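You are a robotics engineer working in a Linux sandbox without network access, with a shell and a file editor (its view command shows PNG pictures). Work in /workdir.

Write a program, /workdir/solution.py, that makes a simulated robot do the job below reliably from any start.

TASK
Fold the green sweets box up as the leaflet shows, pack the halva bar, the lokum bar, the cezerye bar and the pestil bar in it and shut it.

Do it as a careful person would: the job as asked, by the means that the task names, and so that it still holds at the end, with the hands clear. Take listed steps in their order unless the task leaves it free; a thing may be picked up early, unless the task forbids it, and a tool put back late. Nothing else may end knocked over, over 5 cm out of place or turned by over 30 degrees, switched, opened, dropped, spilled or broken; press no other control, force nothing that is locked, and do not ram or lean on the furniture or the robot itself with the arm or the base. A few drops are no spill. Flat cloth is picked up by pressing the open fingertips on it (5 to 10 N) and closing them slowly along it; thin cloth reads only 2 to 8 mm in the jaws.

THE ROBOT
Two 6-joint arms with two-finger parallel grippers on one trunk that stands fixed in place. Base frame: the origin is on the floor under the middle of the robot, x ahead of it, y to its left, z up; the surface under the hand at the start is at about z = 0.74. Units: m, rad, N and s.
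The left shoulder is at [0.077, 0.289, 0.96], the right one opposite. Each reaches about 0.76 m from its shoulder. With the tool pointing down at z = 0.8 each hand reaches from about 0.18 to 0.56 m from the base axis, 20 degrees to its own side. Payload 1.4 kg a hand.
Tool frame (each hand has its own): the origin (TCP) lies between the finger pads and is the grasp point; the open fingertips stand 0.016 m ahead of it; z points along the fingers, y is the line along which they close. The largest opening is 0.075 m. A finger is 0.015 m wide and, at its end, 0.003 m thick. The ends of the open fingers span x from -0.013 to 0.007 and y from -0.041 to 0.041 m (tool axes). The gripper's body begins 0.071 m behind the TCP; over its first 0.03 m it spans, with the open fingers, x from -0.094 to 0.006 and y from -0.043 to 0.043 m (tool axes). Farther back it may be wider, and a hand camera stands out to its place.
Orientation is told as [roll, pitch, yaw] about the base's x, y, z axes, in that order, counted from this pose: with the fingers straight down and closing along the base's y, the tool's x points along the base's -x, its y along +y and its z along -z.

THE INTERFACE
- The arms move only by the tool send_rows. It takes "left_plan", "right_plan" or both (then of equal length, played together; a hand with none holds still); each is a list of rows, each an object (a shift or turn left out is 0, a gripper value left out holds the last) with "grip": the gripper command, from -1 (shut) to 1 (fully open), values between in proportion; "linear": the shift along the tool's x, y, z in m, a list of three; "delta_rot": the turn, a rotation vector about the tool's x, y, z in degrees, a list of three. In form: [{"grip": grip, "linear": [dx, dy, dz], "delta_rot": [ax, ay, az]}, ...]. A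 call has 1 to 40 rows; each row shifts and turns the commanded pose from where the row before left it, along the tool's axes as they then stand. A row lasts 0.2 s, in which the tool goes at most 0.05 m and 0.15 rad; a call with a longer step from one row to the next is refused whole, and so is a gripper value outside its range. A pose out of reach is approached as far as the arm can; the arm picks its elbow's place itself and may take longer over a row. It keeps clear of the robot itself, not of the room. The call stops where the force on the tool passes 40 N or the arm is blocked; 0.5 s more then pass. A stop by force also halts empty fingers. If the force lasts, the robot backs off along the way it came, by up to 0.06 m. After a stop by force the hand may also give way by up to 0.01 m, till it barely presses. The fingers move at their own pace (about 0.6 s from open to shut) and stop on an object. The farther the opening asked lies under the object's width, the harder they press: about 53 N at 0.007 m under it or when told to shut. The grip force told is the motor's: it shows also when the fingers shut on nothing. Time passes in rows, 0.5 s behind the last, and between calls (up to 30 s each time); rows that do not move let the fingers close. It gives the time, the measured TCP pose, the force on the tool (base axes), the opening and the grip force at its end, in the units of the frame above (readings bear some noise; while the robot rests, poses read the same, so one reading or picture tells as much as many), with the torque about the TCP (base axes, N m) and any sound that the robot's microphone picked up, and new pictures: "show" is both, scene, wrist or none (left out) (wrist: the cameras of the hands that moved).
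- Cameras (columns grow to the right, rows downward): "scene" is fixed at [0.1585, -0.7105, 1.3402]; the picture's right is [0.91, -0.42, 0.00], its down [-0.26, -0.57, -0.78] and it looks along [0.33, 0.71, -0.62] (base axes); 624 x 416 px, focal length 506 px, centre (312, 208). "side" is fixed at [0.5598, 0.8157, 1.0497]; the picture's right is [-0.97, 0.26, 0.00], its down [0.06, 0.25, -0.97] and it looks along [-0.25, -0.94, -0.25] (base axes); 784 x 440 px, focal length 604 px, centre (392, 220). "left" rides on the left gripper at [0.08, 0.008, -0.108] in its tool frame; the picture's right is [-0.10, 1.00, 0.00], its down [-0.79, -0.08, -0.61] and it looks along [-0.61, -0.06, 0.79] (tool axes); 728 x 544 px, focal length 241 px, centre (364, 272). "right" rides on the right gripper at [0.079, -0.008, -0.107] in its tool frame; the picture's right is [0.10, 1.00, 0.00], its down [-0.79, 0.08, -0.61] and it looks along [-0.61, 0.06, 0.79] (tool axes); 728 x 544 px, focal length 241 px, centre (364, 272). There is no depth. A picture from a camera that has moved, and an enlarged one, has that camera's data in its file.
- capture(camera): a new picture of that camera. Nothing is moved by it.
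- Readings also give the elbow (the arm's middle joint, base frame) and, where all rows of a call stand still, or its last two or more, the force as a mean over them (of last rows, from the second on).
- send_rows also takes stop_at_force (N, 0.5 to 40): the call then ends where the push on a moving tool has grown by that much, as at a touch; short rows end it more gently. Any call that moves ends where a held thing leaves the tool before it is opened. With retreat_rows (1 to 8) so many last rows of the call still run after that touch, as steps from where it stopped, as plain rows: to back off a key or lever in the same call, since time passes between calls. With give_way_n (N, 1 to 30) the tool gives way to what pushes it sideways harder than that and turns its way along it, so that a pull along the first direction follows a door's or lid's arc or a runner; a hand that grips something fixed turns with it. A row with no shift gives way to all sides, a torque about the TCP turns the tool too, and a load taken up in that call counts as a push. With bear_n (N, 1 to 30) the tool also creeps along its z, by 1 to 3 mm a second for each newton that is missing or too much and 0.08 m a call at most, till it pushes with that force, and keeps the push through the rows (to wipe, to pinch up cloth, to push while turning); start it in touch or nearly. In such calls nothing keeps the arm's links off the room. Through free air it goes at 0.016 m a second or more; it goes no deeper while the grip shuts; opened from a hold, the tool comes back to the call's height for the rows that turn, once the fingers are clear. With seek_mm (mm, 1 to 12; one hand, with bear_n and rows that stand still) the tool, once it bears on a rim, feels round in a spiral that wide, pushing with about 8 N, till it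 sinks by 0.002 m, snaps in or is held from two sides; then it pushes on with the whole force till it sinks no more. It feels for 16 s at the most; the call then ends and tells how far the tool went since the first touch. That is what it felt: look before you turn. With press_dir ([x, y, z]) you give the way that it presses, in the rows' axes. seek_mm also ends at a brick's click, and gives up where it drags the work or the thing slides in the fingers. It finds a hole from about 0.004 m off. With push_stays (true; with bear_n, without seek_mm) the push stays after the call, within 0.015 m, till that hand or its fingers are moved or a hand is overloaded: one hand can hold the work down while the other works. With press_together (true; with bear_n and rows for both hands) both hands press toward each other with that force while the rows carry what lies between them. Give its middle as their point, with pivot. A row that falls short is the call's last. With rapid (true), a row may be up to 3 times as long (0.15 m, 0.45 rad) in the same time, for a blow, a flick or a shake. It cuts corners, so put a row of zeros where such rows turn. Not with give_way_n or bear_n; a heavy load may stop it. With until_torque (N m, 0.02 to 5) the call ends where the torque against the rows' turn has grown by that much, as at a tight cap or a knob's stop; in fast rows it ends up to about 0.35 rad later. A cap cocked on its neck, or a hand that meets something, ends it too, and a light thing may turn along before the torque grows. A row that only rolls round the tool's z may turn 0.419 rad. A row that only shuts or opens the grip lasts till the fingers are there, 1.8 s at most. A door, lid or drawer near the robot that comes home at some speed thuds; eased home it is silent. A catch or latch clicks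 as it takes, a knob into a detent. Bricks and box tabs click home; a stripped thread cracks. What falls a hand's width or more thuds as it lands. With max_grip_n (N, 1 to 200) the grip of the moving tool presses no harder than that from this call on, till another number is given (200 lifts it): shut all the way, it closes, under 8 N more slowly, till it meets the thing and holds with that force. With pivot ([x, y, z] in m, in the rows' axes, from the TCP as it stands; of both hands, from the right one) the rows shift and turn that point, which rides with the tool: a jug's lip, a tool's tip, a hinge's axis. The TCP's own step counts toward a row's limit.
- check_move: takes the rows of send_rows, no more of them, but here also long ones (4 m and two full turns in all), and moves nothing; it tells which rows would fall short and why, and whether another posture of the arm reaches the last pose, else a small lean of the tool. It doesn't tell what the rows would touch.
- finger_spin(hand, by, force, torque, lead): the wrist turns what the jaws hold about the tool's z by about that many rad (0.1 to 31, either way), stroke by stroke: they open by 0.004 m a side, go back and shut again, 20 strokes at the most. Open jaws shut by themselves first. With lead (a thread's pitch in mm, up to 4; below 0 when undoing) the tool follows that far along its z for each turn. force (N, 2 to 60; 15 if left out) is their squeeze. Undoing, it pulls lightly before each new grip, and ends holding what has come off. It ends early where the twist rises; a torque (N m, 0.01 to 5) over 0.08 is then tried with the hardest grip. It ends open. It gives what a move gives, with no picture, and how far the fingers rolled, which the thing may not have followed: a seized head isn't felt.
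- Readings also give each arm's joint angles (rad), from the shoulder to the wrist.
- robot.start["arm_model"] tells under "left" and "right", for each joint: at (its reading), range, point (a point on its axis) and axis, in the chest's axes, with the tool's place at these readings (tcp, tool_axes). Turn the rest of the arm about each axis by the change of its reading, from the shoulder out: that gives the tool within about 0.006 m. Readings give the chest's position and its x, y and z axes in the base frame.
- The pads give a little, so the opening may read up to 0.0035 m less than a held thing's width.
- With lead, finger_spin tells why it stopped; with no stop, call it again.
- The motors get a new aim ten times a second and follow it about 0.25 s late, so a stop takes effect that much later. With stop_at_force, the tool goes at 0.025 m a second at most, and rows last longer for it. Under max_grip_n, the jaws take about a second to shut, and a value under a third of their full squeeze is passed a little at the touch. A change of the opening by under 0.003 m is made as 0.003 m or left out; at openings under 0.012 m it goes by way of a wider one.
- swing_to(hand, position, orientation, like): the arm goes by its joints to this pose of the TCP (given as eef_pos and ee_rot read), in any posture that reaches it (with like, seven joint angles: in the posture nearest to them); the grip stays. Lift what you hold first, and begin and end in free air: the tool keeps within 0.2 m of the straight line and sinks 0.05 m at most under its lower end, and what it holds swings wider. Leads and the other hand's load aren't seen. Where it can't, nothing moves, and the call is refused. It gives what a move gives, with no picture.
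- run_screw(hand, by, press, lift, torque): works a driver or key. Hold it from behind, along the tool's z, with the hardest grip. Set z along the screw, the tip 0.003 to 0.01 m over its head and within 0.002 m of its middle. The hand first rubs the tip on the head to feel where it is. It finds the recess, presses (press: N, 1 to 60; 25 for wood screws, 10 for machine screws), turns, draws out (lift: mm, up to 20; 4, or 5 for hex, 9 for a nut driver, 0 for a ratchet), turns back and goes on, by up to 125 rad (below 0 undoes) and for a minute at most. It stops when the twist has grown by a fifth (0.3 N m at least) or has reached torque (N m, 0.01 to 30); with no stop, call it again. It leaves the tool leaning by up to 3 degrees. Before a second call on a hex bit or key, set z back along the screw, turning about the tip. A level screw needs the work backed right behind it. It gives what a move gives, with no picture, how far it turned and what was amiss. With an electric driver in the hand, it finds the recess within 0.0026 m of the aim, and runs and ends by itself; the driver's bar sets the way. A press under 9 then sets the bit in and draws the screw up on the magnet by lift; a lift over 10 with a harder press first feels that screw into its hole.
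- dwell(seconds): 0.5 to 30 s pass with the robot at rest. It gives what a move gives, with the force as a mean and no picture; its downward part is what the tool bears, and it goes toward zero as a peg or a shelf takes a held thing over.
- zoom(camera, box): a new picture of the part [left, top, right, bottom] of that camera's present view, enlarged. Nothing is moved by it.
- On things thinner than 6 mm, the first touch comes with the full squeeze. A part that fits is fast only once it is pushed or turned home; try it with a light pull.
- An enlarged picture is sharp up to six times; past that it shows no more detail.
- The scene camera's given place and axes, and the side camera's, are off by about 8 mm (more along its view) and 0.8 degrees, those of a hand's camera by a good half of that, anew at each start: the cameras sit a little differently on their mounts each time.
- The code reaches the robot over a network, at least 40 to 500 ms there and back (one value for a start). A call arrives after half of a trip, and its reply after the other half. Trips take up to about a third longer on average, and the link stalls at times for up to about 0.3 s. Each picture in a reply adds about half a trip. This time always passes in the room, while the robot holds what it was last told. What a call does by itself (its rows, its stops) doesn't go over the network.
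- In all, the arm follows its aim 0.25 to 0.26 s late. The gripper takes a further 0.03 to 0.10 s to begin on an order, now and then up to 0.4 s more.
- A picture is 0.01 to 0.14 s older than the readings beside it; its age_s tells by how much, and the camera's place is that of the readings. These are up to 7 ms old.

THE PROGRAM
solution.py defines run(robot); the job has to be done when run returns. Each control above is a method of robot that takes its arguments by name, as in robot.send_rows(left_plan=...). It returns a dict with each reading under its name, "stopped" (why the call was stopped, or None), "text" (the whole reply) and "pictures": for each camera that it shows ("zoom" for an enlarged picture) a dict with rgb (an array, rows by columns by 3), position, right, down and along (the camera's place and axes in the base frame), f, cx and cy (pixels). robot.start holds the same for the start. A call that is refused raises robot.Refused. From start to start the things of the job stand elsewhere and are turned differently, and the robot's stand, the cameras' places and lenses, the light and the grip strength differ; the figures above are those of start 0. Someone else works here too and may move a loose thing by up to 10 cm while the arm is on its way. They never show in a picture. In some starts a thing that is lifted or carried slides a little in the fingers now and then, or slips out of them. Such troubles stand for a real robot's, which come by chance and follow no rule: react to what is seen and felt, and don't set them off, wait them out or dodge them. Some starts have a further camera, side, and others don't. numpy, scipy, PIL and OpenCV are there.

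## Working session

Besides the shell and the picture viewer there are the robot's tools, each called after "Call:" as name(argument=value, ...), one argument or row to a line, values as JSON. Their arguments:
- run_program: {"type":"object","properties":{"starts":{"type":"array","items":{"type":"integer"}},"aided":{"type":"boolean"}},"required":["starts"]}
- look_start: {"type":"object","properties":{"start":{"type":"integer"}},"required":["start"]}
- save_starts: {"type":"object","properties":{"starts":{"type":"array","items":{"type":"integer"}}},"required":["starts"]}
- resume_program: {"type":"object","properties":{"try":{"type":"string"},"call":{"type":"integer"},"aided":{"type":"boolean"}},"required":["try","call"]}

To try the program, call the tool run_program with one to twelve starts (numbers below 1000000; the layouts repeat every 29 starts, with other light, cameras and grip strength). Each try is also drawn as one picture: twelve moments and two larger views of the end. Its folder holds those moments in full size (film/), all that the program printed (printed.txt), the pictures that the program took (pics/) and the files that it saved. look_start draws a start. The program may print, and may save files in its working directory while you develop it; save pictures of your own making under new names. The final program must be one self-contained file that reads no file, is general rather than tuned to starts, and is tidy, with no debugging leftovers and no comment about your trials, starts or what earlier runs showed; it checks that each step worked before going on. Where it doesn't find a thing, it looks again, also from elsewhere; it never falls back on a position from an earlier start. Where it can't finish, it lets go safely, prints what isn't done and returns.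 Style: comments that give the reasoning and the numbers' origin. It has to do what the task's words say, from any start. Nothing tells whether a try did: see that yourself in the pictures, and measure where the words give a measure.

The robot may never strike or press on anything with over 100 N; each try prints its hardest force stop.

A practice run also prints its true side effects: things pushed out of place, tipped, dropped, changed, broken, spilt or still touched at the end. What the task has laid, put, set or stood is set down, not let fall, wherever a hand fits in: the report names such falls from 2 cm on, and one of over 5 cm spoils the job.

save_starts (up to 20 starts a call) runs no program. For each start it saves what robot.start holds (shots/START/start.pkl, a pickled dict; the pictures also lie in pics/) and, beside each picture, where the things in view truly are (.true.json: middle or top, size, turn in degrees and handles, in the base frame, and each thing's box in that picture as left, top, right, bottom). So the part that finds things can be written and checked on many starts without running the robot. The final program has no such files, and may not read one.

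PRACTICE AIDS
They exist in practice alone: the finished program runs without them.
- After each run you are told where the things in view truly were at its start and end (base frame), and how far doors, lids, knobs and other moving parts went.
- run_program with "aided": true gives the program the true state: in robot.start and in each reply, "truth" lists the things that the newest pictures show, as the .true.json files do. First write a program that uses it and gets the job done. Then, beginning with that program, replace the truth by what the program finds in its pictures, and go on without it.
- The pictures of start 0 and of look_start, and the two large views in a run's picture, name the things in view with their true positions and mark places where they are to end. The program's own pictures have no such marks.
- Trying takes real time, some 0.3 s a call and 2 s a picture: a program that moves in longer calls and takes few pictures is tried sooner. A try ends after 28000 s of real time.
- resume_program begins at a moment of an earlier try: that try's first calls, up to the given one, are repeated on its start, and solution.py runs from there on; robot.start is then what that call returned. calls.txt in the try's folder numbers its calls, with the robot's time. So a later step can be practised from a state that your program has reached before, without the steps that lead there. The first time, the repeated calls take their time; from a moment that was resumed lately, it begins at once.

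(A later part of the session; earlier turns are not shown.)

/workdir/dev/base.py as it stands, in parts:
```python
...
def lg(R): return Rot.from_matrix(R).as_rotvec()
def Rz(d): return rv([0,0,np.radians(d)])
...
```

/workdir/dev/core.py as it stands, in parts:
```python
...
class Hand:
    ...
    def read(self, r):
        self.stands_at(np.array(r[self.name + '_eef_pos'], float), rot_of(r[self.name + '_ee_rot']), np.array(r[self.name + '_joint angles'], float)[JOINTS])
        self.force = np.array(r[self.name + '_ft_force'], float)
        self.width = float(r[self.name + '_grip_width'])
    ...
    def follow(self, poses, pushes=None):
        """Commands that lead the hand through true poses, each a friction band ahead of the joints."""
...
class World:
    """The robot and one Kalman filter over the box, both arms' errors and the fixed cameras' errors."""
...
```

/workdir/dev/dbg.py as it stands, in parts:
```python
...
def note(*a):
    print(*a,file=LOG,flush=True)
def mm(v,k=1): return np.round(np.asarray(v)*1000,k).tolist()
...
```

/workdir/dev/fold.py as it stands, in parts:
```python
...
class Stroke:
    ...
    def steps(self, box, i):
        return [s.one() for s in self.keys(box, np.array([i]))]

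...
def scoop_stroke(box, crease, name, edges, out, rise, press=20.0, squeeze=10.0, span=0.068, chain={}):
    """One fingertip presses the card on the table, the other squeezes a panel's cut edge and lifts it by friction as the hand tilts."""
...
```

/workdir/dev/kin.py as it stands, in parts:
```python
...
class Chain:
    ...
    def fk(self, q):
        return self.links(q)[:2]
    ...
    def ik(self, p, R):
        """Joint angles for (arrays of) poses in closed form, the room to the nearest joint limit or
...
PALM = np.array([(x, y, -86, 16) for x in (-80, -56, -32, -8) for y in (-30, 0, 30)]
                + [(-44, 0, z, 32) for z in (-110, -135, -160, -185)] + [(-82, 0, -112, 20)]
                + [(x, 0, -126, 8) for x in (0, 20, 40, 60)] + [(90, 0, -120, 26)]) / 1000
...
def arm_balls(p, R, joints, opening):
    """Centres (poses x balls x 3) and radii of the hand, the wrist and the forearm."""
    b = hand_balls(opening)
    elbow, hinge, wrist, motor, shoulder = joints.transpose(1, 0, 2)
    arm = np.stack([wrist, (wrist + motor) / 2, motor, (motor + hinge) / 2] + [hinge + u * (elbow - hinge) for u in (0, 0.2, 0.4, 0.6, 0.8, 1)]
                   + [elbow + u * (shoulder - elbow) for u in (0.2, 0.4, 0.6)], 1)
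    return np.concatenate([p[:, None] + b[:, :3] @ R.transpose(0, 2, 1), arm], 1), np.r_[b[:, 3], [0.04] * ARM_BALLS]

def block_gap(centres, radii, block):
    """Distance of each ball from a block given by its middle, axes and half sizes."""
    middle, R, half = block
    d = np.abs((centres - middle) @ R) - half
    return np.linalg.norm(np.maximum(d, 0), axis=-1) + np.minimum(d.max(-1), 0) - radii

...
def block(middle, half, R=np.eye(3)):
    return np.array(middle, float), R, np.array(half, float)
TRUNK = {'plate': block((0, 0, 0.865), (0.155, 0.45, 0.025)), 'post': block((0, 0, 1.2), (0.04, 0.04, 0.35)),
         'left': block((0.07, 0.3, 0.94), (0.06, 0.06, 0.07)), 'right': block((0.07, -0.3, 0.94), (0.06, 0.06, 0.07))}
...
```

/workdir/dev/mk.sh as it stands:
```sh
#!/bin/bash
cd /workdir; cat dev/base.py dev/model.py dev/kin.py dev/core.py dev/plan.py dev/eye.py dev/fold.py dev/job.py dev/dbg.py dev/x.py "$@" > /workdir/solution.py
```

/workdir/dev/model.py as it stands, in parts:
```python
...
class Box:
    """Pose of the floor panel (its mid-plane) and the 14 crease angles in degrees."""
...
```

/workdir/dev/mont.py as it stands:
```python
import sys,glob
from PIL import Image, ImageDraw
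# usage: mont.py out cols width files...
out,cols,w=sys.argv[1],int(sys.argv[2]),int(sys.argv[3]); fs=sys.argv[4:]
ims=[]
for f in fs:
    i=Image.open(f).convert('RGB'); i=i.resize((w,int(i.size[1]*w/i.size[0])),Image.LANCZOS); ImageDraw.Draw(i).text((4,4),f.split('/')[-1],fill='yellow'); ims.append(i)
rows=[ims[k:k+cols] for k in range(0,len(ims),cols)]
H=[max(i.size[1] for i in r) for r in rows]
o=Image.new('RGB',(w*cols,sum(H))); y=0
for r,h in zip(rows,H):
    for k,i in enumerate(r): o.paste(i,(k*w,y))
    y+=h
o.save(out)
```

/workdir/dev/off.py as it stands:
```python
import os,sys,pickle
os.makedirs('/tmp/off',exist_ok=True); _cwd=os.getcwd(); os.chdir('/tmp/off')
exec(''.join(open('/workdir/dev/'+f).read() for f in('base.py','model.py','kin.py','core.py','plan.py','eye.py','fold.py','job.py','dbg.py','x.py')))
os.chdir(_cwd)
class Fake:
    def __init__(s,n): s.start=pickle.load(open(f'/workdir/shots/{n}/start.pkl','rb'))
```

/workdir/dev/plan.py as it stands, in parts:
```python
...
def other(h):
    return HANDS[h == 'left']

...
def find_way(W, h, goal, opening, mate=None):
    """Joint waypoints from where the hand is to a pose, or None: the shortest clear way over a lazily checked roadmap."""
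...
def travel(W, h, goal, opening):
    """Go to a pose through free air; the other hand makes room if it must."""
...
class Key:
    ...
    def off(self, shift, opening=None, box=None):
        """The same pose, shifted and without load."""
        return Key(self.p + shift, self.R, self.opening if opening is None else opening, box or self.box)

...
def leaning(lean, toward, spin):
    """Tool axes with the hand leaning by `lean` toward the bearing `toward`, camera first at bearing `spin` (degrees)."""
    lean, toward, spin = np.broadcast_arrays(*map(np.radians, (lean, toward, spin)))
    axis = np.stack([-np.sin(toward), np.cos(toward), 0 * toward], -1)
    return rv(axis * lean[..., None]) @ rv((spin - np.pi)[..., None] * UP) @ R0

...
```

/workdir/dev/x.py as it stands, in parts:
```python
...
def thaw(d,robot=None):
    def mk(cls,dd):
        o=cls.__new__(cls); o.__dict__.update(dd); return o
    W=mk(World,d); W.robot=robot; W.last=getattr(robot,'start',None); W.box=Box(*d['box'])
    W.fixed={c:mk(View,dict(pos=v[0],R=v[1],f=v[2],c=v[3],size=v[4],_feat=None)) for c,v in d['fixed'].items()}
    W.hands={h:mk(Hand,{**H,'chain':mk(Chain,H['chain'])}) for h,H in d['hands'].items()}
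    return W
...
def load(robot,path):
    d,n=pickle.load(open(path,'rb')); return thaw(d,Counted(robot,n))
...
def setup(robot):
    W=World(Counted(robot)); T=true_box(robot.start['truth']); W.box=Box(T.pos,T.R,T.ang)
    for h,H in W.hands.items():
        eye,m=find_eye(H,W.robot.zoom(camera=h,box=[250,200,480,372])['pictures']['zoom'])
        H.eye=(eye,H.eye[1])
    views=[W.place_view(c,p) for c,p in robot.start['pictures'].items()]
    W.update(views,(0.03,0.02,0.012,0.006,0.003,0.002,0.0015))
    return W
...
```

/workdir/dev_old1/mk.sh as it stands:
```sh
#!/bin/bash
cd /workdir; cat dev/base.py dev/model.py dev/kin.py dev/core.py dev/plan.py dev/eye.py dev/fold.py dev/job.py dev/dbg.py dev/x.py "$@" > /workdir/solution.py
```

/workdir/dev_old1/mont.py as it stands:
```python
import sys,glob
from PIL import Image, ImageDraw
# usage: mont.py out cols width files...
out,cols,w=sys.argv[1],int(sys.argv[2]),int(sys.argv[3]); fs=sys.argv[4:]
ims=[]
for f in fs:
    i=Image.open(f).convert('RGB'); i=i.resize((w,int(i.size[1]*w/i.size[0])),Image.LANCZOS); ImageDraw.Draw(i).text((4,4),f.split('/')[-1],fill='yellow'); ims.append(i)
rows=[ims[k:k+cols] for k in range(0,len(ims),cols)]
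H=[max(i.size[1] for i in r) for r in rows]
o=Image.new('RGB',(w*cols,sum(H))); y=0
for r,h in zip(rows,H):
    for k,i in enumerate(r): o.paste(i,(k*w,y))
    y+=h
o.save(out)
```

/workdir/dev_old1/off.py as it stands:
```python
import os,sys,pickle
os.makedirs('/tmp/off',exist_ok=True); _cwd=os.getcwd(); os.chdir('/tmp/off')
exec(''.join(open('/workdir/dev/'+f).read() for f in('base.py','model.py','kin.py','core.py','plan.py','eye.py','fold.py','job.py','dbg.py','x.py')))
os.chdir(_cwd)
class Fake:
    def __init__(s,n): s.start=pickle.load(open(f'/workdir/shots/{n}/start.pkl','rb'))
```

View /tmp/m.png

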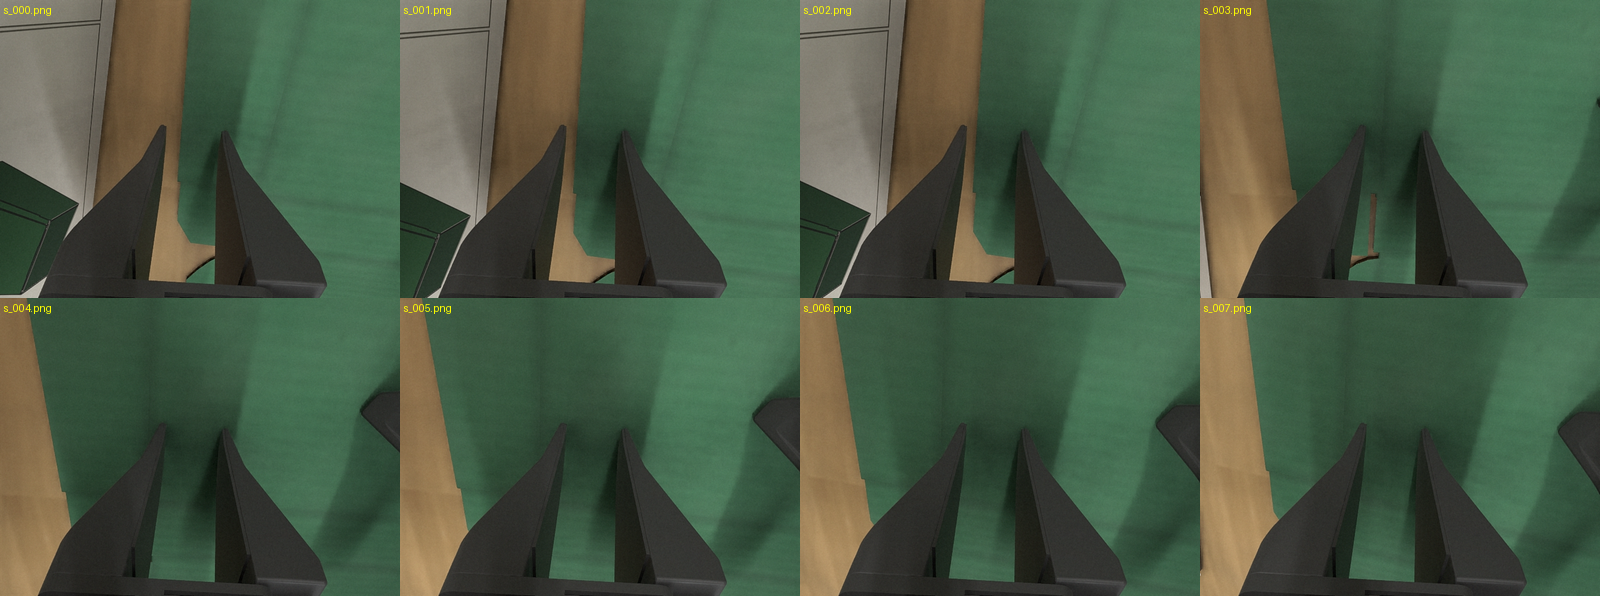

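```bash
cd /workdir; sed -i 's/fs=sys.argv\[4:\]/import os; os.path.exists(out) and os.remove(out); fs=[f for f in sys.argv[4:] if os.path.exists(f)]/' dev/mont.py; R=runs/027_start20; grep -n "5[01]" $R/calls.txt | cut -c1-300 | tail -4; cat > /tmp/t.py <<'E'
exec(open('/workdir/dev/off.py').read())
d,ns,_,_=pickle.load(open('/workdir/runs/027_start20/look_0043.pkl','rb'))
W=thaw(d); H=W.hands['right']
st=scoop_stroke(W.box,'side-','side-',[(-141.5,y) for y in(0,-25,25,-45,45)],180,32,20,12)
ks=st.steps(W.box,11)
for k in ks[:5]:
    c=H.follow([(k.p,k.R)],[k.push])[0]
    p,R=H.chain.fk(c); cc,r=arm_balls(p[None],R[None],H.chain.ik(p[None],R[None])[2],0.075)
    print(mm(p,0),mm(p-H.chain.fk(H.aim)[0],0),np.degrees(lg(R@H.chain.fk(H.aim)[1].T)).round(1),np.round(c,2),{n:(mm(block_gap(cc,r,b).min(),0),int(block_gap(cc,r,b).argmin())-len(r)) for n,b in TRUNK.items()})
print(len(r),len(PALM))
print(R.round(2))
E
python3 /tmp/t.py; python3 dev/mont.py /tmp/m.png 3 520 $R/s_005.png $R/s_008.png $R/s_011.png $R/s_012.png $R/pics/*054*.png $R/pics/*055*.png; ls $R/pics | tail -5
```

```text
50:50 44.2 s send_rows
51:51 44.3 s zoom
[238.0, -76.0, 775.0] [-5.0, -3.0, -1.0] [-0.7  1.1  0.3] [ 0.98  0.48  2.11  0.54  1.57 -0.58] {'plate': (9.0, -76), 'post': (121.0, -6), 'left': (219.0, -11), 'right': (4.0, -1)}
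[238.0, -76.0, 753.0] [-5.0, -3.0, -8.0] [-0.7  1.1  0.3] [ 0.98  0.55  2.13  0.46  1.57 -0.58] {'plate': (19.0, -76), 'post': (121.0, -5), 'left': (219.0, -11), 'right': (0.0, -1)}
[232.0, -78.0, 741.0] [-11.0, -6.0, -16.0] [-0.7  2.5  0.3] [ 0.98  0.58  2.14  0.43  1.55 -0.57] {'plate': (25.0, -76), 'post': (121.0, -5), 'left': (220.0, -11), 'right': (-1.0, -1)}
[219.0, -84.0, 724.0] [-24.0, -12.0, -33.0] [-0.9  5.7  0.1] [ 0.98  0.63  2.16  0.39  1.51 -0.57] {'plate': (34.0, -24), 'post': (120.0, -5), 'left': (223.0, -11), 'right': (-4.0, -1)}
[229.0, -79.0, 728.0] [-17.0, -7.0, -29.0] [-0.7  5.6  0.1] [ 0.97  0.64  2.12  0.43  1.51 -0.59] {'plate': (34.0, -76), 'post': (124.0, -5), 'left': (226.0, -11), 'right': (-4.0, -1)}
115 22
[[-0.01 -1.   -0.08]
 [-1.    0.01  0.  ]
 [-0.    0.08 -1.  ]]
060_right.png
061_scene.json
061_scene.png
062_side.json
062_side.png
```

View /tmp/m.png

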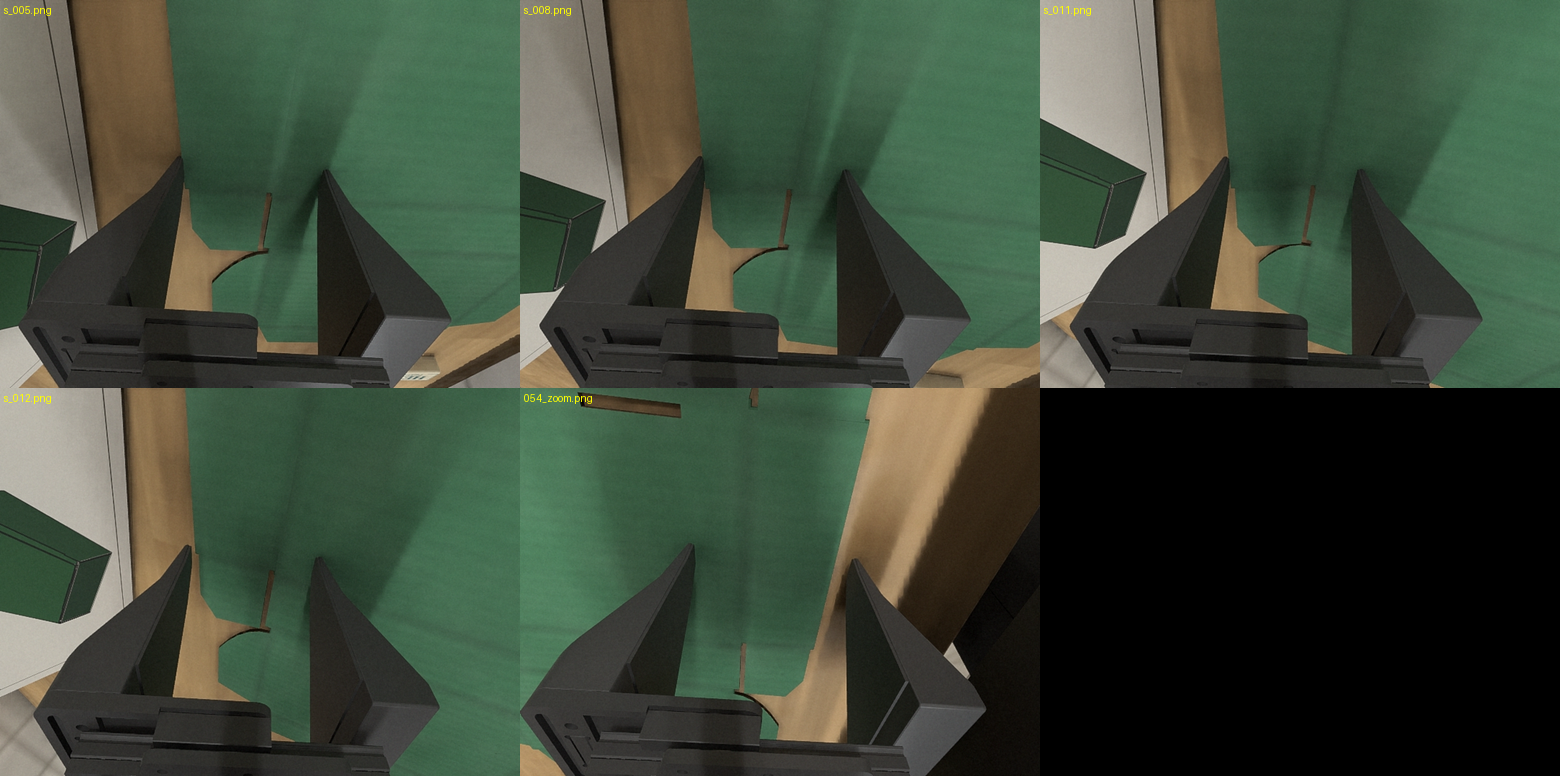

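```bash
cd /workdir; cat > dev/e18.py <<'E'
def run(robot):
    try: run2(robot)
    except Exception:
        import traceback; note(traceback.format_exc()[-900:])
def run2(robot):
    W=setup(robot); rng=np.random.default_rng(1); out=[]
    for h in ('right','left'):
        g=other(h); s=1 if g=='left' else -1
        travel(W,g,(np.array([0.2,s*0.55,0.95]),leaning(0,0,s*60)),0.075)
        travel(W,h,(np.array([0.36,-s*0.1,0.92]),leaning(0,0,0)),0.075)
        H=W.hands[h]; p0,R0_=H.chain.fk(H.cmd); n=0
        while n<(330 if h=='right' else 120):
            p=rng.uniform([0.12,-0.33,0.70],[0.30,0.33,0.84]); R=leaning(rng.uniform(0,45),rng.uniform(0,360),rng.uniform(0,360))
            q,room,j=H.chain.ik(p[None],R[None])
            if room[0]<0.06: continue
            c,r=arm_balls(p[None],R[None],j,0.075)
            gap=min(block_gap(c[:,:-13] if k==h else c,r[:-13] if k==h else r,b).min() for k,b in TRUNK.items())
            if not -0.015<gap<0.06: continue
            pm=p+[0.09,0,0.03]
            if H.chain.ik(pm,R)[1]<0.03: continue
            qs=[H.cmd+u*(H.chain.ik(pm,R)[0]-H.cmd) for u in(0,0.33,0.66,1)]+[q[0]]
            rows=[]
            for a,b in zip(qs,qs[1:]):
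                (pa,Ra),(pb,Rb)=H.chain.fk(a),H.chain.fk(b)
                rows.append({'linear':(Ra.T@(pb-pa)).tolist(),'delta_rot':np.degrees(lg(Ra.T@Rb)).tolist()})
            t=robot.check_move(**{h+'_plan':rows})['text']; n+=1
            out.append((h,p,R,gap,t))
    pickle.dump(out,open('probe.pkl','wb'))
E
dev/mk.sh dev/e18.py
```

```text
(no output)
```

Call:
run_program(
  starts=[20],
  aided=true,
)

```text
start 20: the program ran to its end; ended at 3 s after 3 calls; force stops 0; side effects: none; picture: runs/028_start20/film.png
truly, at the start (base frame, m): green sweets box middle [0.354, -0.071, 0.741], turned 0.0 degrees; halva bar middle [0.273, 0.258, 0.749], turned -1.0 degrees; green sweets box inside top [0.354, -0.069, 0.743], turned 0.0 degrees; lokum bar middle [0.446, 0.293, 0.749], turned 77.0 degrees; cezerye bar middle [0.25, -0.302, 0.749], turned -4.0 degrees; pestil bar middle [0.401, -0.289, 0.749], turned -174.0 degrees; green sweets box inner wall middle [0.354, -0.212, 0.741], turned to 0.0 degrees (shut 90.0, open 0.0); green sweets box wall top middle [0.354, -0.186, 0.741], turned to -0.0 degrees (shut 90.0, open 0.0); green sweets box front wall middle [0.354, -0.16, 0.741], turned to -0.0 degrees (shut 90.0, open 0.0); green sweets box left front ear middle [0.235, -0.163, 0.741], turned to -0.0 degrees (shut 90.0, open 0.0); green sweets box left lid wing middle [0.245, 0.105, 0.741], turned to 0.0 degrees (shut 90.0, open 0.0); green sweets box left back ear middle [0.235, 0.018, 0.741], turned to 0.0 degrees (shut 90.0, open 0.0); green sweets box lid middle [0.354, 0.102, 0.741], turned to -0.0 degrees (shut 90.0, open 0.0); green sweets box back wall middle [0.354, 0.018, 0.741], turned to -0.0 degrees (shut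 90.0, open 0.0); green sweets box right front ear middle [0.473, -0.163, 0.741], turned to -0.0 degrees (shut 90.0, open 0.0); green sweets box left side middle [0.235, -0.071, 0.741], turned to 0.0 degrees (shut 90.0, open 0.0)
truly, at the end (base frame, m): green sweets box middle [0.354, -0.071, 0.741], turned 0.0 degrees; halva bar middle [0.273, 0.258, 0.749], turned -1.0 degrees; green sweets box inside top [0.354, -0.069, 0.743], turned 0.0 degrees; lokum bar middle [0.446, 0.293, 0.749], turned 77.0 degrees; cezerye bar middle [0.25, -0.302, 0.749], turned -4.0 degrees; pestil bar middle [0.401, -0.289, 0.749], turned -174.0 degrees; green sweets box inner wall middle [0.354, -0.212, 0.741], turned to 0.0 degrees (shut 90.0, open 0.0); green sweets box wall top middle [0.354, -0.186, 0.741], turned to -0.0 degrees (shut 90.0, open 0.0); green sweets box left front ear middle [0.235, -0.163, 0.741], turned to -0.0 degrees (shut 90.0, open 0.0); green sweets box front wall middle [0.354, -0.16, 0.741], turned to -0.0 degrees (shut 90.0, open 0.0); green sweets box left lid wing middle [0.245, 0.105, 0.741], turned to 0.0 degrees (shut 90.0, open 0.0); green sweets box left back ear middle [0.235, 0.018, 0.741], turned to 0.0 degrees (shut 90.0, open 0.0); green sweets box lid middle [0.354, 0.102, 0.741], turned to -0.0 degrees (shut 90.0, open 0.0); green sweets box back wall middle [0.354, 0.018, 0.741], turned to -0.0 degrees (shut 90.0, open 0.0); green sweets box left side middle [0.235, -0.071, 0.741], turned to 0.0 degrees (shut 90.0, open 0.0); green sweets box right front ear middle [0.473, -0.163, 0.741], turned to -0.0 degrees (shut 90.0, open 0.0)
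truly, parts that move: green sweets box inner wall turns from 90 (shut) to 0 (open) degrees: 0 at the start, 0 to 0 on the way, 0 at the end; green sweets box wall top turns from 90 (shut) to 0 (open) degrees: -0 at the start, -0 to -0 on the way, -0 at the end; green sweets box front wall turns from 90 (shut) to 0 (open) degrees: -0 at the start, -0 to -0 on the way, -0 at the end; green sweets box left front ear turns from 90 (shut) to 0 (open) degrees: -0 at the start, -0 to -0 on the way, -0 at the end; green sweets box left lid wing turns from 90 (shut) to 0 (open) degrees: 0 at the start, 0 to 0 on the way, 0 at the end; green sweets box left back ear turns from 90 (shut) to 0 (open) degrees: 0 at the start, 0 to 0 on the way, 0 at the end; green sweets box lid turns from 90 (shut) to 0 (open) degrees: -0 at the start, -0 to -0 on the way, -0 at the end; green sweets box back wall turns from 90 (shut) to 0 (open) degrees: -0 at the start, -0 to -0 on the way, -0 at the end
```

```bash
cd /workdir; R=$(ls -d runs/* | tail -1); cat $R/log.txt; cp $R/probe.pkl dev/; python3 - <<'E'
import pickle,re,collections
o=pickle.load(open('/workdir/dev/probe.pkl','rb'))
c=collections.Counter(re.sub(r'-?\d+\.\d+','#',t) for *_,t in o)
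for k,v in c.most_common(12): print(v,k[:400])
E
```

```text
Traceback (most recent call last):
  File "solution.py", line 1163, in run
    try: run2(robot)
         ~~~~^^^^^^^
  File "solution.py", line 1170, in run2
    travel(W,g,(np.array([0.2,s*0.55,0.95]),leaning(0,0,s*60)),0.075)
    ~~~~~~^^^^^^^^^^^^^^^^^^^^^^^^^^^^^^^^^^^^^^^^^^^^^^^^^^^^^^^^^^^
  File "solution.py", line 705, in travel
    raise Trouble('no clear way')
<run_path>.Trouble: no clear way
cp: cannot stat 'runs/028_start20/probe.pkl': No such file or directory
Traceback (most recent call last):
  File "<stdin>", line 2, in <module>
FileNotFoundError: [Errno 2] No such file or directory: '/workdir/dev/probe.pkl'
```

```bash
cd /workdir; python3 - <<'E'
s=open('dev/e18.py').read()
s=s.replace("travel(W,g,(np.array([0.2,s*0.55,0.95]),leaning(0,0,s*60)),0.075)","travel(W,g,(np.array([0.36,s*0.45,0.95]),leaning(0,0,180+s*20)),0.075)").replace("leaning(0,0,0)","leaning(0,0,180)")
s=s.replace("rng.uniform([0.12,-0.33,0.70],[0.30,0.33,0.84])","rng.uniform([0.12,-0.4,0.70],[0.30,0.2,0.84])*[1,s,1]")
open('dev/e18.py','w').write(s)
E
dev/mk.sh dev/e18.py; cat > /tmp/t.py <<'E'
exec(open('/workdir/dev/off.py').read())
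W=World(Fake(20)); W.box=Box((0.354,-0.071,0.7415),Rz(0))
print(find_way(W,'left',(np.array([0.36,0.45,0.95]),leaning(0,0,200)),0.075))
print(find_way(W,'right',(np.array([0.36,-0.1,0.92]),leaning(0,0,180)),0.075))
E
python3 /tmp/t.py
```

```text
[[ 0.7571919   0.26732321  1.43416319  1.43357751  1.55778165  0.74326239]
 [ 0.29526997  0.27282743  1.49847935  1.03737489  1.63879005 -0.19006359]
 [-0.45001202  0.41768058  1.43737343  1.28653864  1.57079633 -0.10094617]]
[[0.25182746 0.19143765 1.63154641 1.31618473 1.56109478 0.24484085]
 [0.52623192 0.50417963 1.42959119 1.20782184 1.57079633 0.52623192]]
```

Call:
run_program(
  starts=[20],
  aided=true,
)

```text
start 20: the program ran to its end; ended at 39 s after 456 calls; force stops 0; side effects: none; picture: runs/029_start20/film.png
truly, at the start (base frame, m): green sweets box middle [0.354, -0.071, 0.741], turned 0.0 degrees; halva bar middle [0.273, 0.258, 0.749], turned -1.0 degrees; green sweets box inside top [0.354, -0.069, 0.743], turned 0.0 degrees; lokum bar middle [0.446, 0.293, 0.749], turned 77.0 degrees; cezerye bar middle [0.25, -0.302, 0.749], turned -4.0 degrees; pestil bar middle [0.401, -0.289, 0.749], turned -174.0 degrees; green sweets box inner wall middle [0.354, -0.212, 0.741], turned to 0.0 degrees (shut 90.0, open 0.0); green sweets box wall top middle [0.354, -0.186, 0.741], turned to -0.0 degrees (shut 90.0, open 0.0); green sweets box front wall middle [0.354, -0.16, 0.741], turned to -0.0 degrees (shut 90.0, open 0.0); green sweets box left front ear middle [0.235, -0.163, 0.741], turned to -0.0 degrees (shut 90.0, open 0.0); green sweets box left lid wing middle [0.245, 0.105, 0.741], turned to 0.0 degrees (shut 90.0, open 0.0); green sweets box left back ear middle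 [0.235, 0.018, 0.741], turned to 0.0 degrees (shut 90.0, open 0.0); green sweets box lid middle [0.354, 0.102, 0.741], turned to -0.0 degrees (shut 90.0, open 0.0); green sweets box back wall middle [0.354, 0.018, 0.741], turned to -0.0 degrees (shut 90.0, open 0.0); green sweets box right front ear middle [0.473, -0.163, 0.741], turned to -0.0 degrees (shut 90.0, open 0.0); green sweets box left side middle [0.235, -0.071, 0.741], turned to 0.0 degrees (shut 90.0, open 0.0)
truly, at the end (base frame, m): green sweets box middle [0.354, -0.071, 0.741], turned 0.0 degrees; halva bar middle [0.273, 0.258, 0.749], turned -1.0 degrees; green sweets box inside top [0.354, -0.069, 0.743], turned 0.0 degrees; lokum bar middle [0.446, 0.293, 0.749], turned 77.0 degrees; cezerye bar middle [0.25, -0.302, 0.749], turned -4.0 degrees; pestil bar middle [0.401, -0.289, 0.749], turned -174.0 degrees; green sweets box lid middle [0.354, 0.102, 0.741], turned to -0.0 degrees (shut 90.0, open 0.0); green sweets box back wall middle [0.354, 0.018, 0.741], turned to -0.0 degrees (shut 90.0, open 0.0); green sweets box lid flap middle [0.354, 0.182, 0.741], turned to 0.0 degrees (shut 90.0, open 0.0); green sweets box right lid wing middle [0.463, 0.105, 0.741], turned to 0.0 degrees (shut 90.0, open 0.0); green sweets box left lid wing middle [0.245, 0.105, 0.741], turned to 0.0 degrees (shut 90.0, open 0.0); green sweets box right back ear middle [0.473, 0.018, 0.741], turned to 0.0 degrees (shut 90.0, open 0.0); green sweets box left back ear middle [0.235, 0.018, 0.741], turned to 0.0 degrees (shut 90.0, open 0.0); green sweets box right side middle [0.473, -0.071, 0.741], turned to 0.0 degrees (shut 90.0, open 0.0); green sweets box left side middle [0.235, -0.071, 0.741], turned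 to 0.0 degrees (shut 90.0, open 0.0); green sweets box front wall middle [0.354, -0.16, 0.741], turned to -0.0 degrees (shut 90.0, open 0.0)
truly, parts that move: green sweets box inner wall turns from 90 (shut) to 0 (open) degrees: 0 at the start, 0 to 0 on the way, 0 at the end; green sweets box wall top turns from 90 (shut) to 0 (open) degrees: -0 at the start, -0 to -0 on the way, -0 at the end; green sweets box front wall turns from 90 (shut) to 0 (open) degrees: -0 at the start, -0 to -0 on the way, -0 at the end; green sweets box left front ear turns from 90 (shut) to 0 (open) degrees: -0 at the start, -0 to -0 on the way, -0 at the end; green sweets box left lid wing turns from 90 (shut) to 0 (open) degrees: 0 at the start, 0 to 0 on the way, 0 at the end; green sweets box left back ear turns from 90 (shut) to 0 (open) degrees: 0 at the start, 0 to 0 on the way, 0 at the end; green sweets box lid turns from 90 (shut) to 0 (open) degrees: -0 at the start, -0 to -0 on the way, -0 at the end; green sweets box back wall turns from 90 (shut) to 0 (open) degrees: -0 at the start, -0 to -0 on the way, -0 at the end
```

```bash
cd /workdir; R=$(ls -d runs/* | tail -1); cat $R/log.txt; cp $R/probe.pkl dev/; python3 - <<'E'
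import pickle,re,collections
o=pickle.load(open('/workdir/dev/probe.pkl','rb'))
c=collections.Counter(re.sub(r'-?\d+\.\d+','#',t) for *_,t in o)
for k,v in c.most_common(12): print(v,k[:400])
E
```

```text
306 every row is in reach
61 right hand would fall short: row 4 (row 4: the arm would meet the robot's body; short by # m and # rad; no clear posture reaches the last pose from here; it does with the tool turned by [#, #, #] rad about the base axes)
39 right hand would fall short: row 4 (row 4: the arm would meet the robot's body; short by # m and # rad; no clear posture reaches the last pose from here)
20 left hand would fall short: row 4 (row 4: the arm would meet the robot's body; short by # m and # rad; no clear posture reaches the last pose from here; it does with the tool turned by [#, #, #] rad about the base axes)
14 left hand would fall short: row 4 (row 4: the arm would meet the robot's body; short by # m and # rad; no clear posture reaches the last pose from here)
5 right hand would fall short: row 3, 4 (row 3: the arm would meet the robot's body; short by # m and # rad; no clear posture reaches the last pose from here)
3 right hand would fall short: row 4 (row 4: the arm would meet the robot's body; short by # m and # rad; another posture of the arm reaches the last pose)
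1 right hand would fall short: row 3, 4 (row 3: the arm would meet the robot's body; short by # m and # rad; no clear posture reaches the last pose from here; it does with the tool turned by [#, #, #] rad about the base axes)
1 left hand would fall short: row 3, 4 (row 3: the arm would meet the robot's body; short by # m and # rad; no clear posture reaches the last pose from here)
```

```bash
cd /workdir; cat > /tmp/t.py <<'E'
exec(open('/workdir/dev/off.py').read())
from scipy.optimize import minimize
o=pickle.load(open('/workdir/dev/probe.pkl','rb'))
W=World(Fake(20))
y=np.array(['body' in t for *_,t in o]); gap=np.array([x[3] for x in o])
print(np.histogram(gap[y]*1000,np.arange(-15,61,5))[0]); print(np.histogram(gap[~y]*1000,np.arange(-15,61,5))[0])
C=[];Q=[]
for h,p,R,_,_ in o:
    q,room,j=W.hands[h].chain.ik(p[None],R[None]); c,r=arm_balls(p[None],R[None],j,0.075); C.append(c[0]*[1,1 if h=='right' else -1,1]); Q.append(q[0])
C=np.array(C);Q=np.array(Q)
groups={'fing':np.arange(0,len(r)-35),'palm':np.arange(len(r)-35,len(r)-23),'motor':np.arange(len(r)-23,len(r)-18),'cam':np.arange(len(r)-18,len(r)-13),'wrist':np.arange(len(r)-13,len(r)-9),'fore':np.arange(len(r)-9,len(r)-3)}
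G={(k,g):block_gap(C[:,i],r[i],TRUNK[k]).min(1) for k in('plate','right') for g,i in groups.items()}
np.set_printoptions(precision=0)
print(list(G))
for i in np.argsort(-gap):
    if (y[i] and gap[i]>0.008) or (not y[i] and gap[i]<0.0):
        import re
        m=re.search(r'short by (\S+) m',o[i][4])
        print(int(y[i]),m and m.group(1),np.round(o[i][1]*1000),np.round(np.degrees(Q[i][1:5])),np.round([G[k][i]*1000 for k in G]))
E
python3 /tmp/t.py | head -70
```

```text
[49 28 18 16 14  8  6  1  2  1  1  0  0  0  0]
[13 18 23 24 16 19 27 24 24 20 26 24 25 10 13]
[('plate', 'fing'), ('plate', 'palm'), ('plate', 'motor'), ('plate', 'cam'), ('plate', 'wrist'), ('plate', 'fore'), ('right', 'fing'), ('right', 'palm'), ('right', 'motor'), ('right', 'cam'), ('right', 'wrist'), ('right', 'fore')]
1 0.049 [ 186. -255.  700.] [ 48. 143.  25.  75.] [ 42.  45.  43.  89.  40.  79.  75.  79.  80. 125.  72. 100.]
1 0.036 [269. -56. 714.] [ 40. 119.  20. 116.] [ 82.  75.  53.  30.  51.  72. 182. 201. 214. 219. 206. 132.]
1 0.039 [269. -55. 742.] [ 45. 104.  46. 128.] [ 55.  58.  39.  30.  37.  74. 183. 211. 233. 248. 238. 145.]
1 0.004 [ 196. -214.  792.] [ 40. 122.  59.  80.] [ 27.  71. 106.  57. 136. 181.  63.  96. 132. 100. 161. 140.]
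1 0.05 [ 262. -367.  732.] [ 25. 152.  -3.  53.] [ 63.  58.  31.  23.  30.  54. 100.  95.  88.  75.  82.  55.]
1 0.016 [ 229. -206.  716.] [ 22. 157.  -3.  76.] [ 30.  19.  36.  73.  31.  57.  85.  82.  69. 103.  62.  43.]
1 0.021 [ 278. -223.  745.] [ 19. 157.  -9. 131.] [ 58.  52.  20.  35.  18.  51.  96.  91.  71. 102.  66.  35.]
1 0.033 [ 270. -253.  767.] [  7. 163.  -8. 130.] [37. 38. 26. 17. 17. 65. 75. 70. 46. 74. 43. 10.]
1 0.036 [218.  -5. 716.] [ 44. 109.  29.  85.] [ 38.  17.  19.  67.  20.  52. 214. 230. 253. 184. 245. 147.]
1 0.005 [227.  27. 739.] [ 28. 133.  -1.  81.] [ 16.  28.  44.  25.  37.  68. 206. 196. 178.  99. 177. 109.]
1 0.065 [ 130. -286.  717.] [ 48. 144.  28.  88.] [29. 28. 28. 16. 27. 68. 59. 61. 67. 46. 62. 95.]
1 0.075 [ 221. -256.  706.] [ 24. 165. -25.  86.] [ 67.  52.  32.  15.  28.  37. 113.  91.  57.  45.  53.  31.]
1 0.019 [ 183. -290.  799.] [ 40. 123.  61.  89.] [ 14.  59.  94.  55. 124. 173.  50.  84. 120.  63. 149. 137.]
1 0.075 [ 212. -263.  733.] [ 25. 159.  -3.  50.] [22. 28. 29. 14. 25. 50. 61. 66. 55. 49. 50. 45.]
1 0.01 [ 291. -312.  720.] [ 23. 155. -17.  91.] [111. 101.  85.  12.  82.  80. 149. 136. 109.  50. 107.  66.]
1 0.047 [206.  46. 701.] [ 45. 114.  13.  63.] [ 33.  11.  14.  90.  38.  49. 240. 252. 240. 259. 235. 140.]
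1 0.022 [ 209. -212.  713.] [ 32. 141.  26.  72.] [ 11.  17.  43. 100.  64.  98.  64.  80.  92. 132.  96.  89.]
1 0.061 [ 175. -122.  736.] [ 50. 108.  54.  86.] [ 11.  12.  14.  51.  16.  41. 134. 155. 191. 121. 205. 145.]
1 0.055 [ 212. -237.  730.] [ 42. 134.  39. 102.] [ 17.  18.  13.  73.  10.  41.  57.  78.  92. 128. 102. 107.]
1 0.021 [223. -98. 700.] [ 32. 145.   2.  99.] [ 67.  49.  29.   9.  24.  42. 115. 117. 112. 167. 105.  76.]
1 0.034 [175. -65. 721.] [56. 97. 53. 83.] [ 37.  29.  43.   9.  43.  62. 216. 218. 241. 120. 248. 144.]
1 0.021 [ 164. -185.  788.] [48. 97. 13. 62.] [ 12.  12.  46.   9.  55.  76. 332. 343. 312. 357. 311. 146.]
1 0.021 [234. -30. 704.] [ 36. 148. -28.  62.] [ 45.  25.   8.  94.  25.  17. 179. 172. 119. 186. 119.  73.]
1 0.042 [247. 105. 704.] [ 32. 143.  -9.  90.] [ 95.  82.  69.   8.  65.  66. 151. 148. 129. 119. 126.  80.]
0 None [ 218. -176.  805.] [  4. 144.  31.  96.] [ 20.  35.  67.  -0.  84. 142.  46.  70.  97.  85.  90.  78.]
0 None [194. -14. 735.] [ 50. 101.  40.  66.] [ 30.  53.  88.  -1. 103. 120. 221. 227. 252. 137. 248. 139.]
0 None [ 229. -271.  797.] [ -1. 152.  26.  86.] [  7.  34.  64.  -1.  79. 134.  33.  59.  83.  17.  76.  63.]
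0 None [205. -29. 798.] [ 45.  91.  64. 106.] [  5.  19.  45.  -1.  50. 109. 199. 226. 262. 194. 273. 148.]
0 None [270. 227. 814.] [  3. 145.  35.  96.] [ -2.  17.  38. 114.  75. 138.  34.  63.  86. 132.  80.  74.]
0 None [ 251. -110.  810.] [  2. 146.  17.  97.] [ 22.  41.  68.  -2.  77. 130.  90. 110.  99. 141.  95.  68.]
0 None [261. -66. 757.] [ 41. 109.  13.  71.] [101. 101. 124.  -2. 120. 128. 256. 269. 260. 244. 258. 138.]
0 None [202. -39. 714.] [ 44. 113.  27.  78.] [ 39.  42.  65.  -2.  66.  83. 225. 218. 230. 106. 222. 137.]
0 None [254. 144. 737.] [ 33. 129.  20. 107.] [ 57.  53.  55.  -3.  49.  79. 166. 155. 169.  43. 162. 113.]
0 None [ 268. -342.  741.] [ 17. 151.   3.  85.] [ 63.  72.  91.  -3.  83. 105. 100. 105. 111.  45. 106.  73.]
0 None [ 184. -140.  827.] [  0. 141.  36.  98.] [ -3.  13.  44.  18.  78. 147.  56.  77. 103.  64.  96.  90.]
0 None [209. -12. 819.] [ 20. 120.  40.  90.] [ -3.  25.  62.  23.  88. 150. 144. 172. 193. 233. 185. 134.]
0 None [ 227. -283.  802.] [ -5. 153.  37. 110.] [ -3.  26.  46.  51.  70. 136.  21.  49.  65.  91.  58.  60.]
0 None [280.  40. 757.] [ 47.  99.  31. 112.] [ 47.  24.   6.  71.  -3.  49. 251. 273. 296. 251. 288. 152.]
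0 None [ 248. -277.  833.] [-33. 166.  25.  96.] [ -3.  19.  39.  42.  66. 130.  22.  40.  16.  63.  15.  17.]
0 None [ 242. -315.  802.] [ -1. 150.  26.  87.] [ 30.  50.  82.  -3.  94. 144.  55.  75.  97.   9.  91.  73.]
0 None [ 299. -258.  790.] [ 11. 142.  16. 111.] [112. 110. 119.  -3. 112. 145. 138. 135. 129.  22. 125.  89.]
0 None [ 270. -142.  787.] [50. 78. 34. 94.] [ 51.  69.  95.  -4.  94. 134. 345. 356. 354. 279. 351. 146.]
0 None [288.  30. 826.] [ 32. 105.  26. 124.] [ 39.  48.  59.  -4.  57. 120. 272. 274. 279. 173. 274. 154.]
0 None [183. 246. 744.] [ 42. 132.  41.  61.] [ 23.  51.  87.  -4. 105. 147.  58.  84. 119.  30. 131. 129.]
0 None [ 266. -284.  760.] [  6. 159.  -2.  84.] [41. 54. 68. -4. 61. 92. 79. 84. 80. 26. 77. 40.]
0 None [212. -19. 769.] [ 40. 108.  39.  71.] [ 59.  74. 101.  -5. 113. 144. 180. 202. 232. 171. 229. 138.]
0 None [200. -74. 756.] [ 44. 110.  46.  73.] [ 61.  73. 101.  -5. 117. 144. 144. 168. 201. 141. 209. 136.]
0 None [ 239. -145.  726.] [ 43. 117.  35. 101.] [ 67.  68.  90.  -5.  83. 107. 169. 167. 188.  64. 189. 130.]
0 None [240.  69. 736.] [ 60.  72.  52. 100.] [ 45.  43.  56.  -5.  48.  81. 317. 324. 349. 228. 345. 150.]
0 None [ 248. -301.  765.] [ 14. 147.  21.  68.] [ 37.  59.  89.  -5.  86. 127.  67.  86. 111.  37. 104.  82.]
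0 None [ 269. -314.  800.] [  3. 147.  21.  95.] [ 67.  80. 106.  -6. 109. 150.  93. 105. 116.  11. 111.  85.]
0 None [ 233. -281.  822.] [-20. 158.  31. 101.] [ -6.  20.  49.  23.  76. 140.  19.  43.  44.  68.  40.  46.]
0 None [217. -28. 776.] [ 34. 112.  35.  76.] [ 22.  49.  83.  -6.  94. 134. 203. 209. 233. 115. 225. 138.]
0 None [268.  51. 832.] [ 27. 115.  10. 122.] [ 13.  22.  36.  -7.  47. 111. 277. 272. 259. 165. 257. 150.]
0 None [259.  12. 775.] [ 54.  77.  62. 102.] [ 60.  75. 102.  -7.  97. 139. 256. 278. 312. 220. 317. 143.]
0 None [227.   8. 764.] [ 36. 109.  28.  88.] [  7.  32.  60.  -7.  60. 105. 245. 244. 254. 139. 248. 144.]
0 None [225. -28. 724.] [ 50. 101.  38. 106.] [ 60.  35.  15.  -7.  10.  39. 250. 246. 265. 138. 263. 149.]
0 None [ 222. -310.  761.] [ 33. 132.  41. 118.] [ 50.  70. 104.  -7. 111. 156.  77.  98. 130.  31. 136. 120.]
0 None [ 205. -275.  784.] [ 24. 135.  43. 105.] [ 42.  59.  88.  -8. 100. 152.  69.  84. 113.  10. 121. 108.]
0 None [ 247. -290.  784.] [  8. 146.  25.  79.] [ 42.  63.  94.  -8. 100. 145.  68.  88. 118.  17. 110.  87.]
0 None [245. 116. 795.] [42. 92. 33. 87.] [ 68.  74.  95.  -8. 101. 141. 289. 311. 310. 312. 306. 145.]
0 None [189.   9. 836.] [  9. 130.  26. 110.] [ -6.   8.  38.  -7.  75. 146. 154. 178. 177. 198. 172. 128.]
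0 None [256. 233. 792.] [ -3. 155.  10.  88.] [ 25.  45.  69.  -9.  72. 118.  64.  72.  74.  16.  71.  46.]
0 None [220.  61. 770.] [57. 72. 60. 86.] [ 25.  49.  82. -10.  87. 128. 280. 300. 333. 237. 334. 145.]
0 None [ 270. -392.  738.] [ 39. 150.  -9.  49.] [ 68.  50.  -2.  36. -10.  -2. 107. 100.  95.  74.  87.  75.]
0 None [ 217. -395.  833.] [-11. 149.  35.  95.] [-10.  23.  49.  48.  86. 153.  22.  45.  63.  54.  56.  66.]
0 None [187. 105. 746.] [ 41. 121.  40.  74.] [ 34.  53.  88. -10. 105. 136. 103. 130. 158. 149. 165. 126.]Exception ignored on flushing sys.stdout:
BrokenPipeError: [Errno 32] Broken pipe
```

```bash
cd /workdir; cat > /tmp/t.py <<'E'
exec(open('/workdir/dev/off.py').read())
from scipy.optimize import minimize, differential_evolution
o=pickle.load(open('/workdir/dev/probe.pkl','rb'))
W=World(Fake(20))
y=np.array(['body' in t for *_,t in o])
P=np.array([x[1] for x in o]); RR=np.array([x[2] for x in o])
# the failing case of the scoop
C=[];Q=[]
for h,p,R,_,_ in o:
    q,room,j=W.hands[h].chain.ik(p[None],R[None]); c,r=arm_balls(p[None],R[None],j,0.075); C.append(c[0]); Q.append(q[0])
C=np.array(C);Q=np.array(Q)
n=len(r)
gr=np.zeros(n,int); gr[n-35:n-23]=1; gr[n-23:n-18]=2; gr[n-18:n-13]=3; gr[n-13:n-9]=4; gr[n-9:]=5
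keep=np.r_[np.arange(0,n-35,3),np.arange(n-35,n-3)]; C=C[:,keep]; r=r[keep]; gr=gr[keep]
def gaps(x):
    rr=r+np.r_[0,x[:5]][gr]
    b=[block((0,0,(x[6]+x[7])/2),(x[5],0.45,(x[7]-x[6])/2)), block((0,0,x[9]/2),(x[8],x[10],x[9]/2))]
    return np.array([block_gap(C,rr,k).min(1) for k in b])
def loss(x):
    g=gaps(x).min(0); z=np.where(y,g,-g)/0.003
    return np.minimum(np.logaddexp(0,z),3+0.1*np.maximum(z,0)).sum()+np.sum((x[:5]/0.01)**2)
res=differential_evolution(loss,[(-0.015,0.025)]*5+[(0.12,0.18),(0.75,0.87),(0.87,0.93),(0.05,0.2),(0.7,0.86),(0.03,0.45)],maxiter=60,popsize=10,seed=1,polish=False)
print(res.fun,np.round(res.x,3)); g=gaps(res.x); gm=g.min(0)
print(np.histogram(gm[y]*1000,np.arange(-15,61,5))[0]); print(np.histogram(gm[~y]*1000,np.arange(-15,61,5))[0])
for i in np.flatnonzero(y&(gm>0.005)): print(np.round(P[i]*1000),np.round(np.degrees(Q[i])),np.round(g[:,i]*1000),o[i][4][60:110])
E
time python3 /tmp/t.py
```

```text
57.50752351099467 [ 0.006  0.001 -0.011 -0.006 -0.001  0.155  0.789  0.87   0.137  0.817  0.162]
[21 18 22  9  3  1  0  0  0  0  0  0  0  0  0]
[ 0  1 12 20 27 24 27 28 26 21 33 14 22 16 15]
[ 196. -214.  792.] [ 10.  40. 122.  59.  80.  49.] [ 7. 73.] t the robot's body; short by 0.004 m and 0.0 rad; 
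[260.  98. 806.] [ 65.  35. 101.  28.  80. -79.] [12. 52.] t the robot's body; short by 0.006 m and 0.0 rad; 
[183.  -8. 726.] [ 46.  43. 124.  19.  64.  93.] [5. 8.] t the robot's body; short by 0.006 m and 0.0 rad; 
[190. -30. 817.] [ 52.  26. 120.  18.  59.  23.] [ 7. 27.]  the robot's body; short by 0.003 m and 0.0 rad; n
real	0m14.785s
user	0m14.859s
sys	0m0.096s
```

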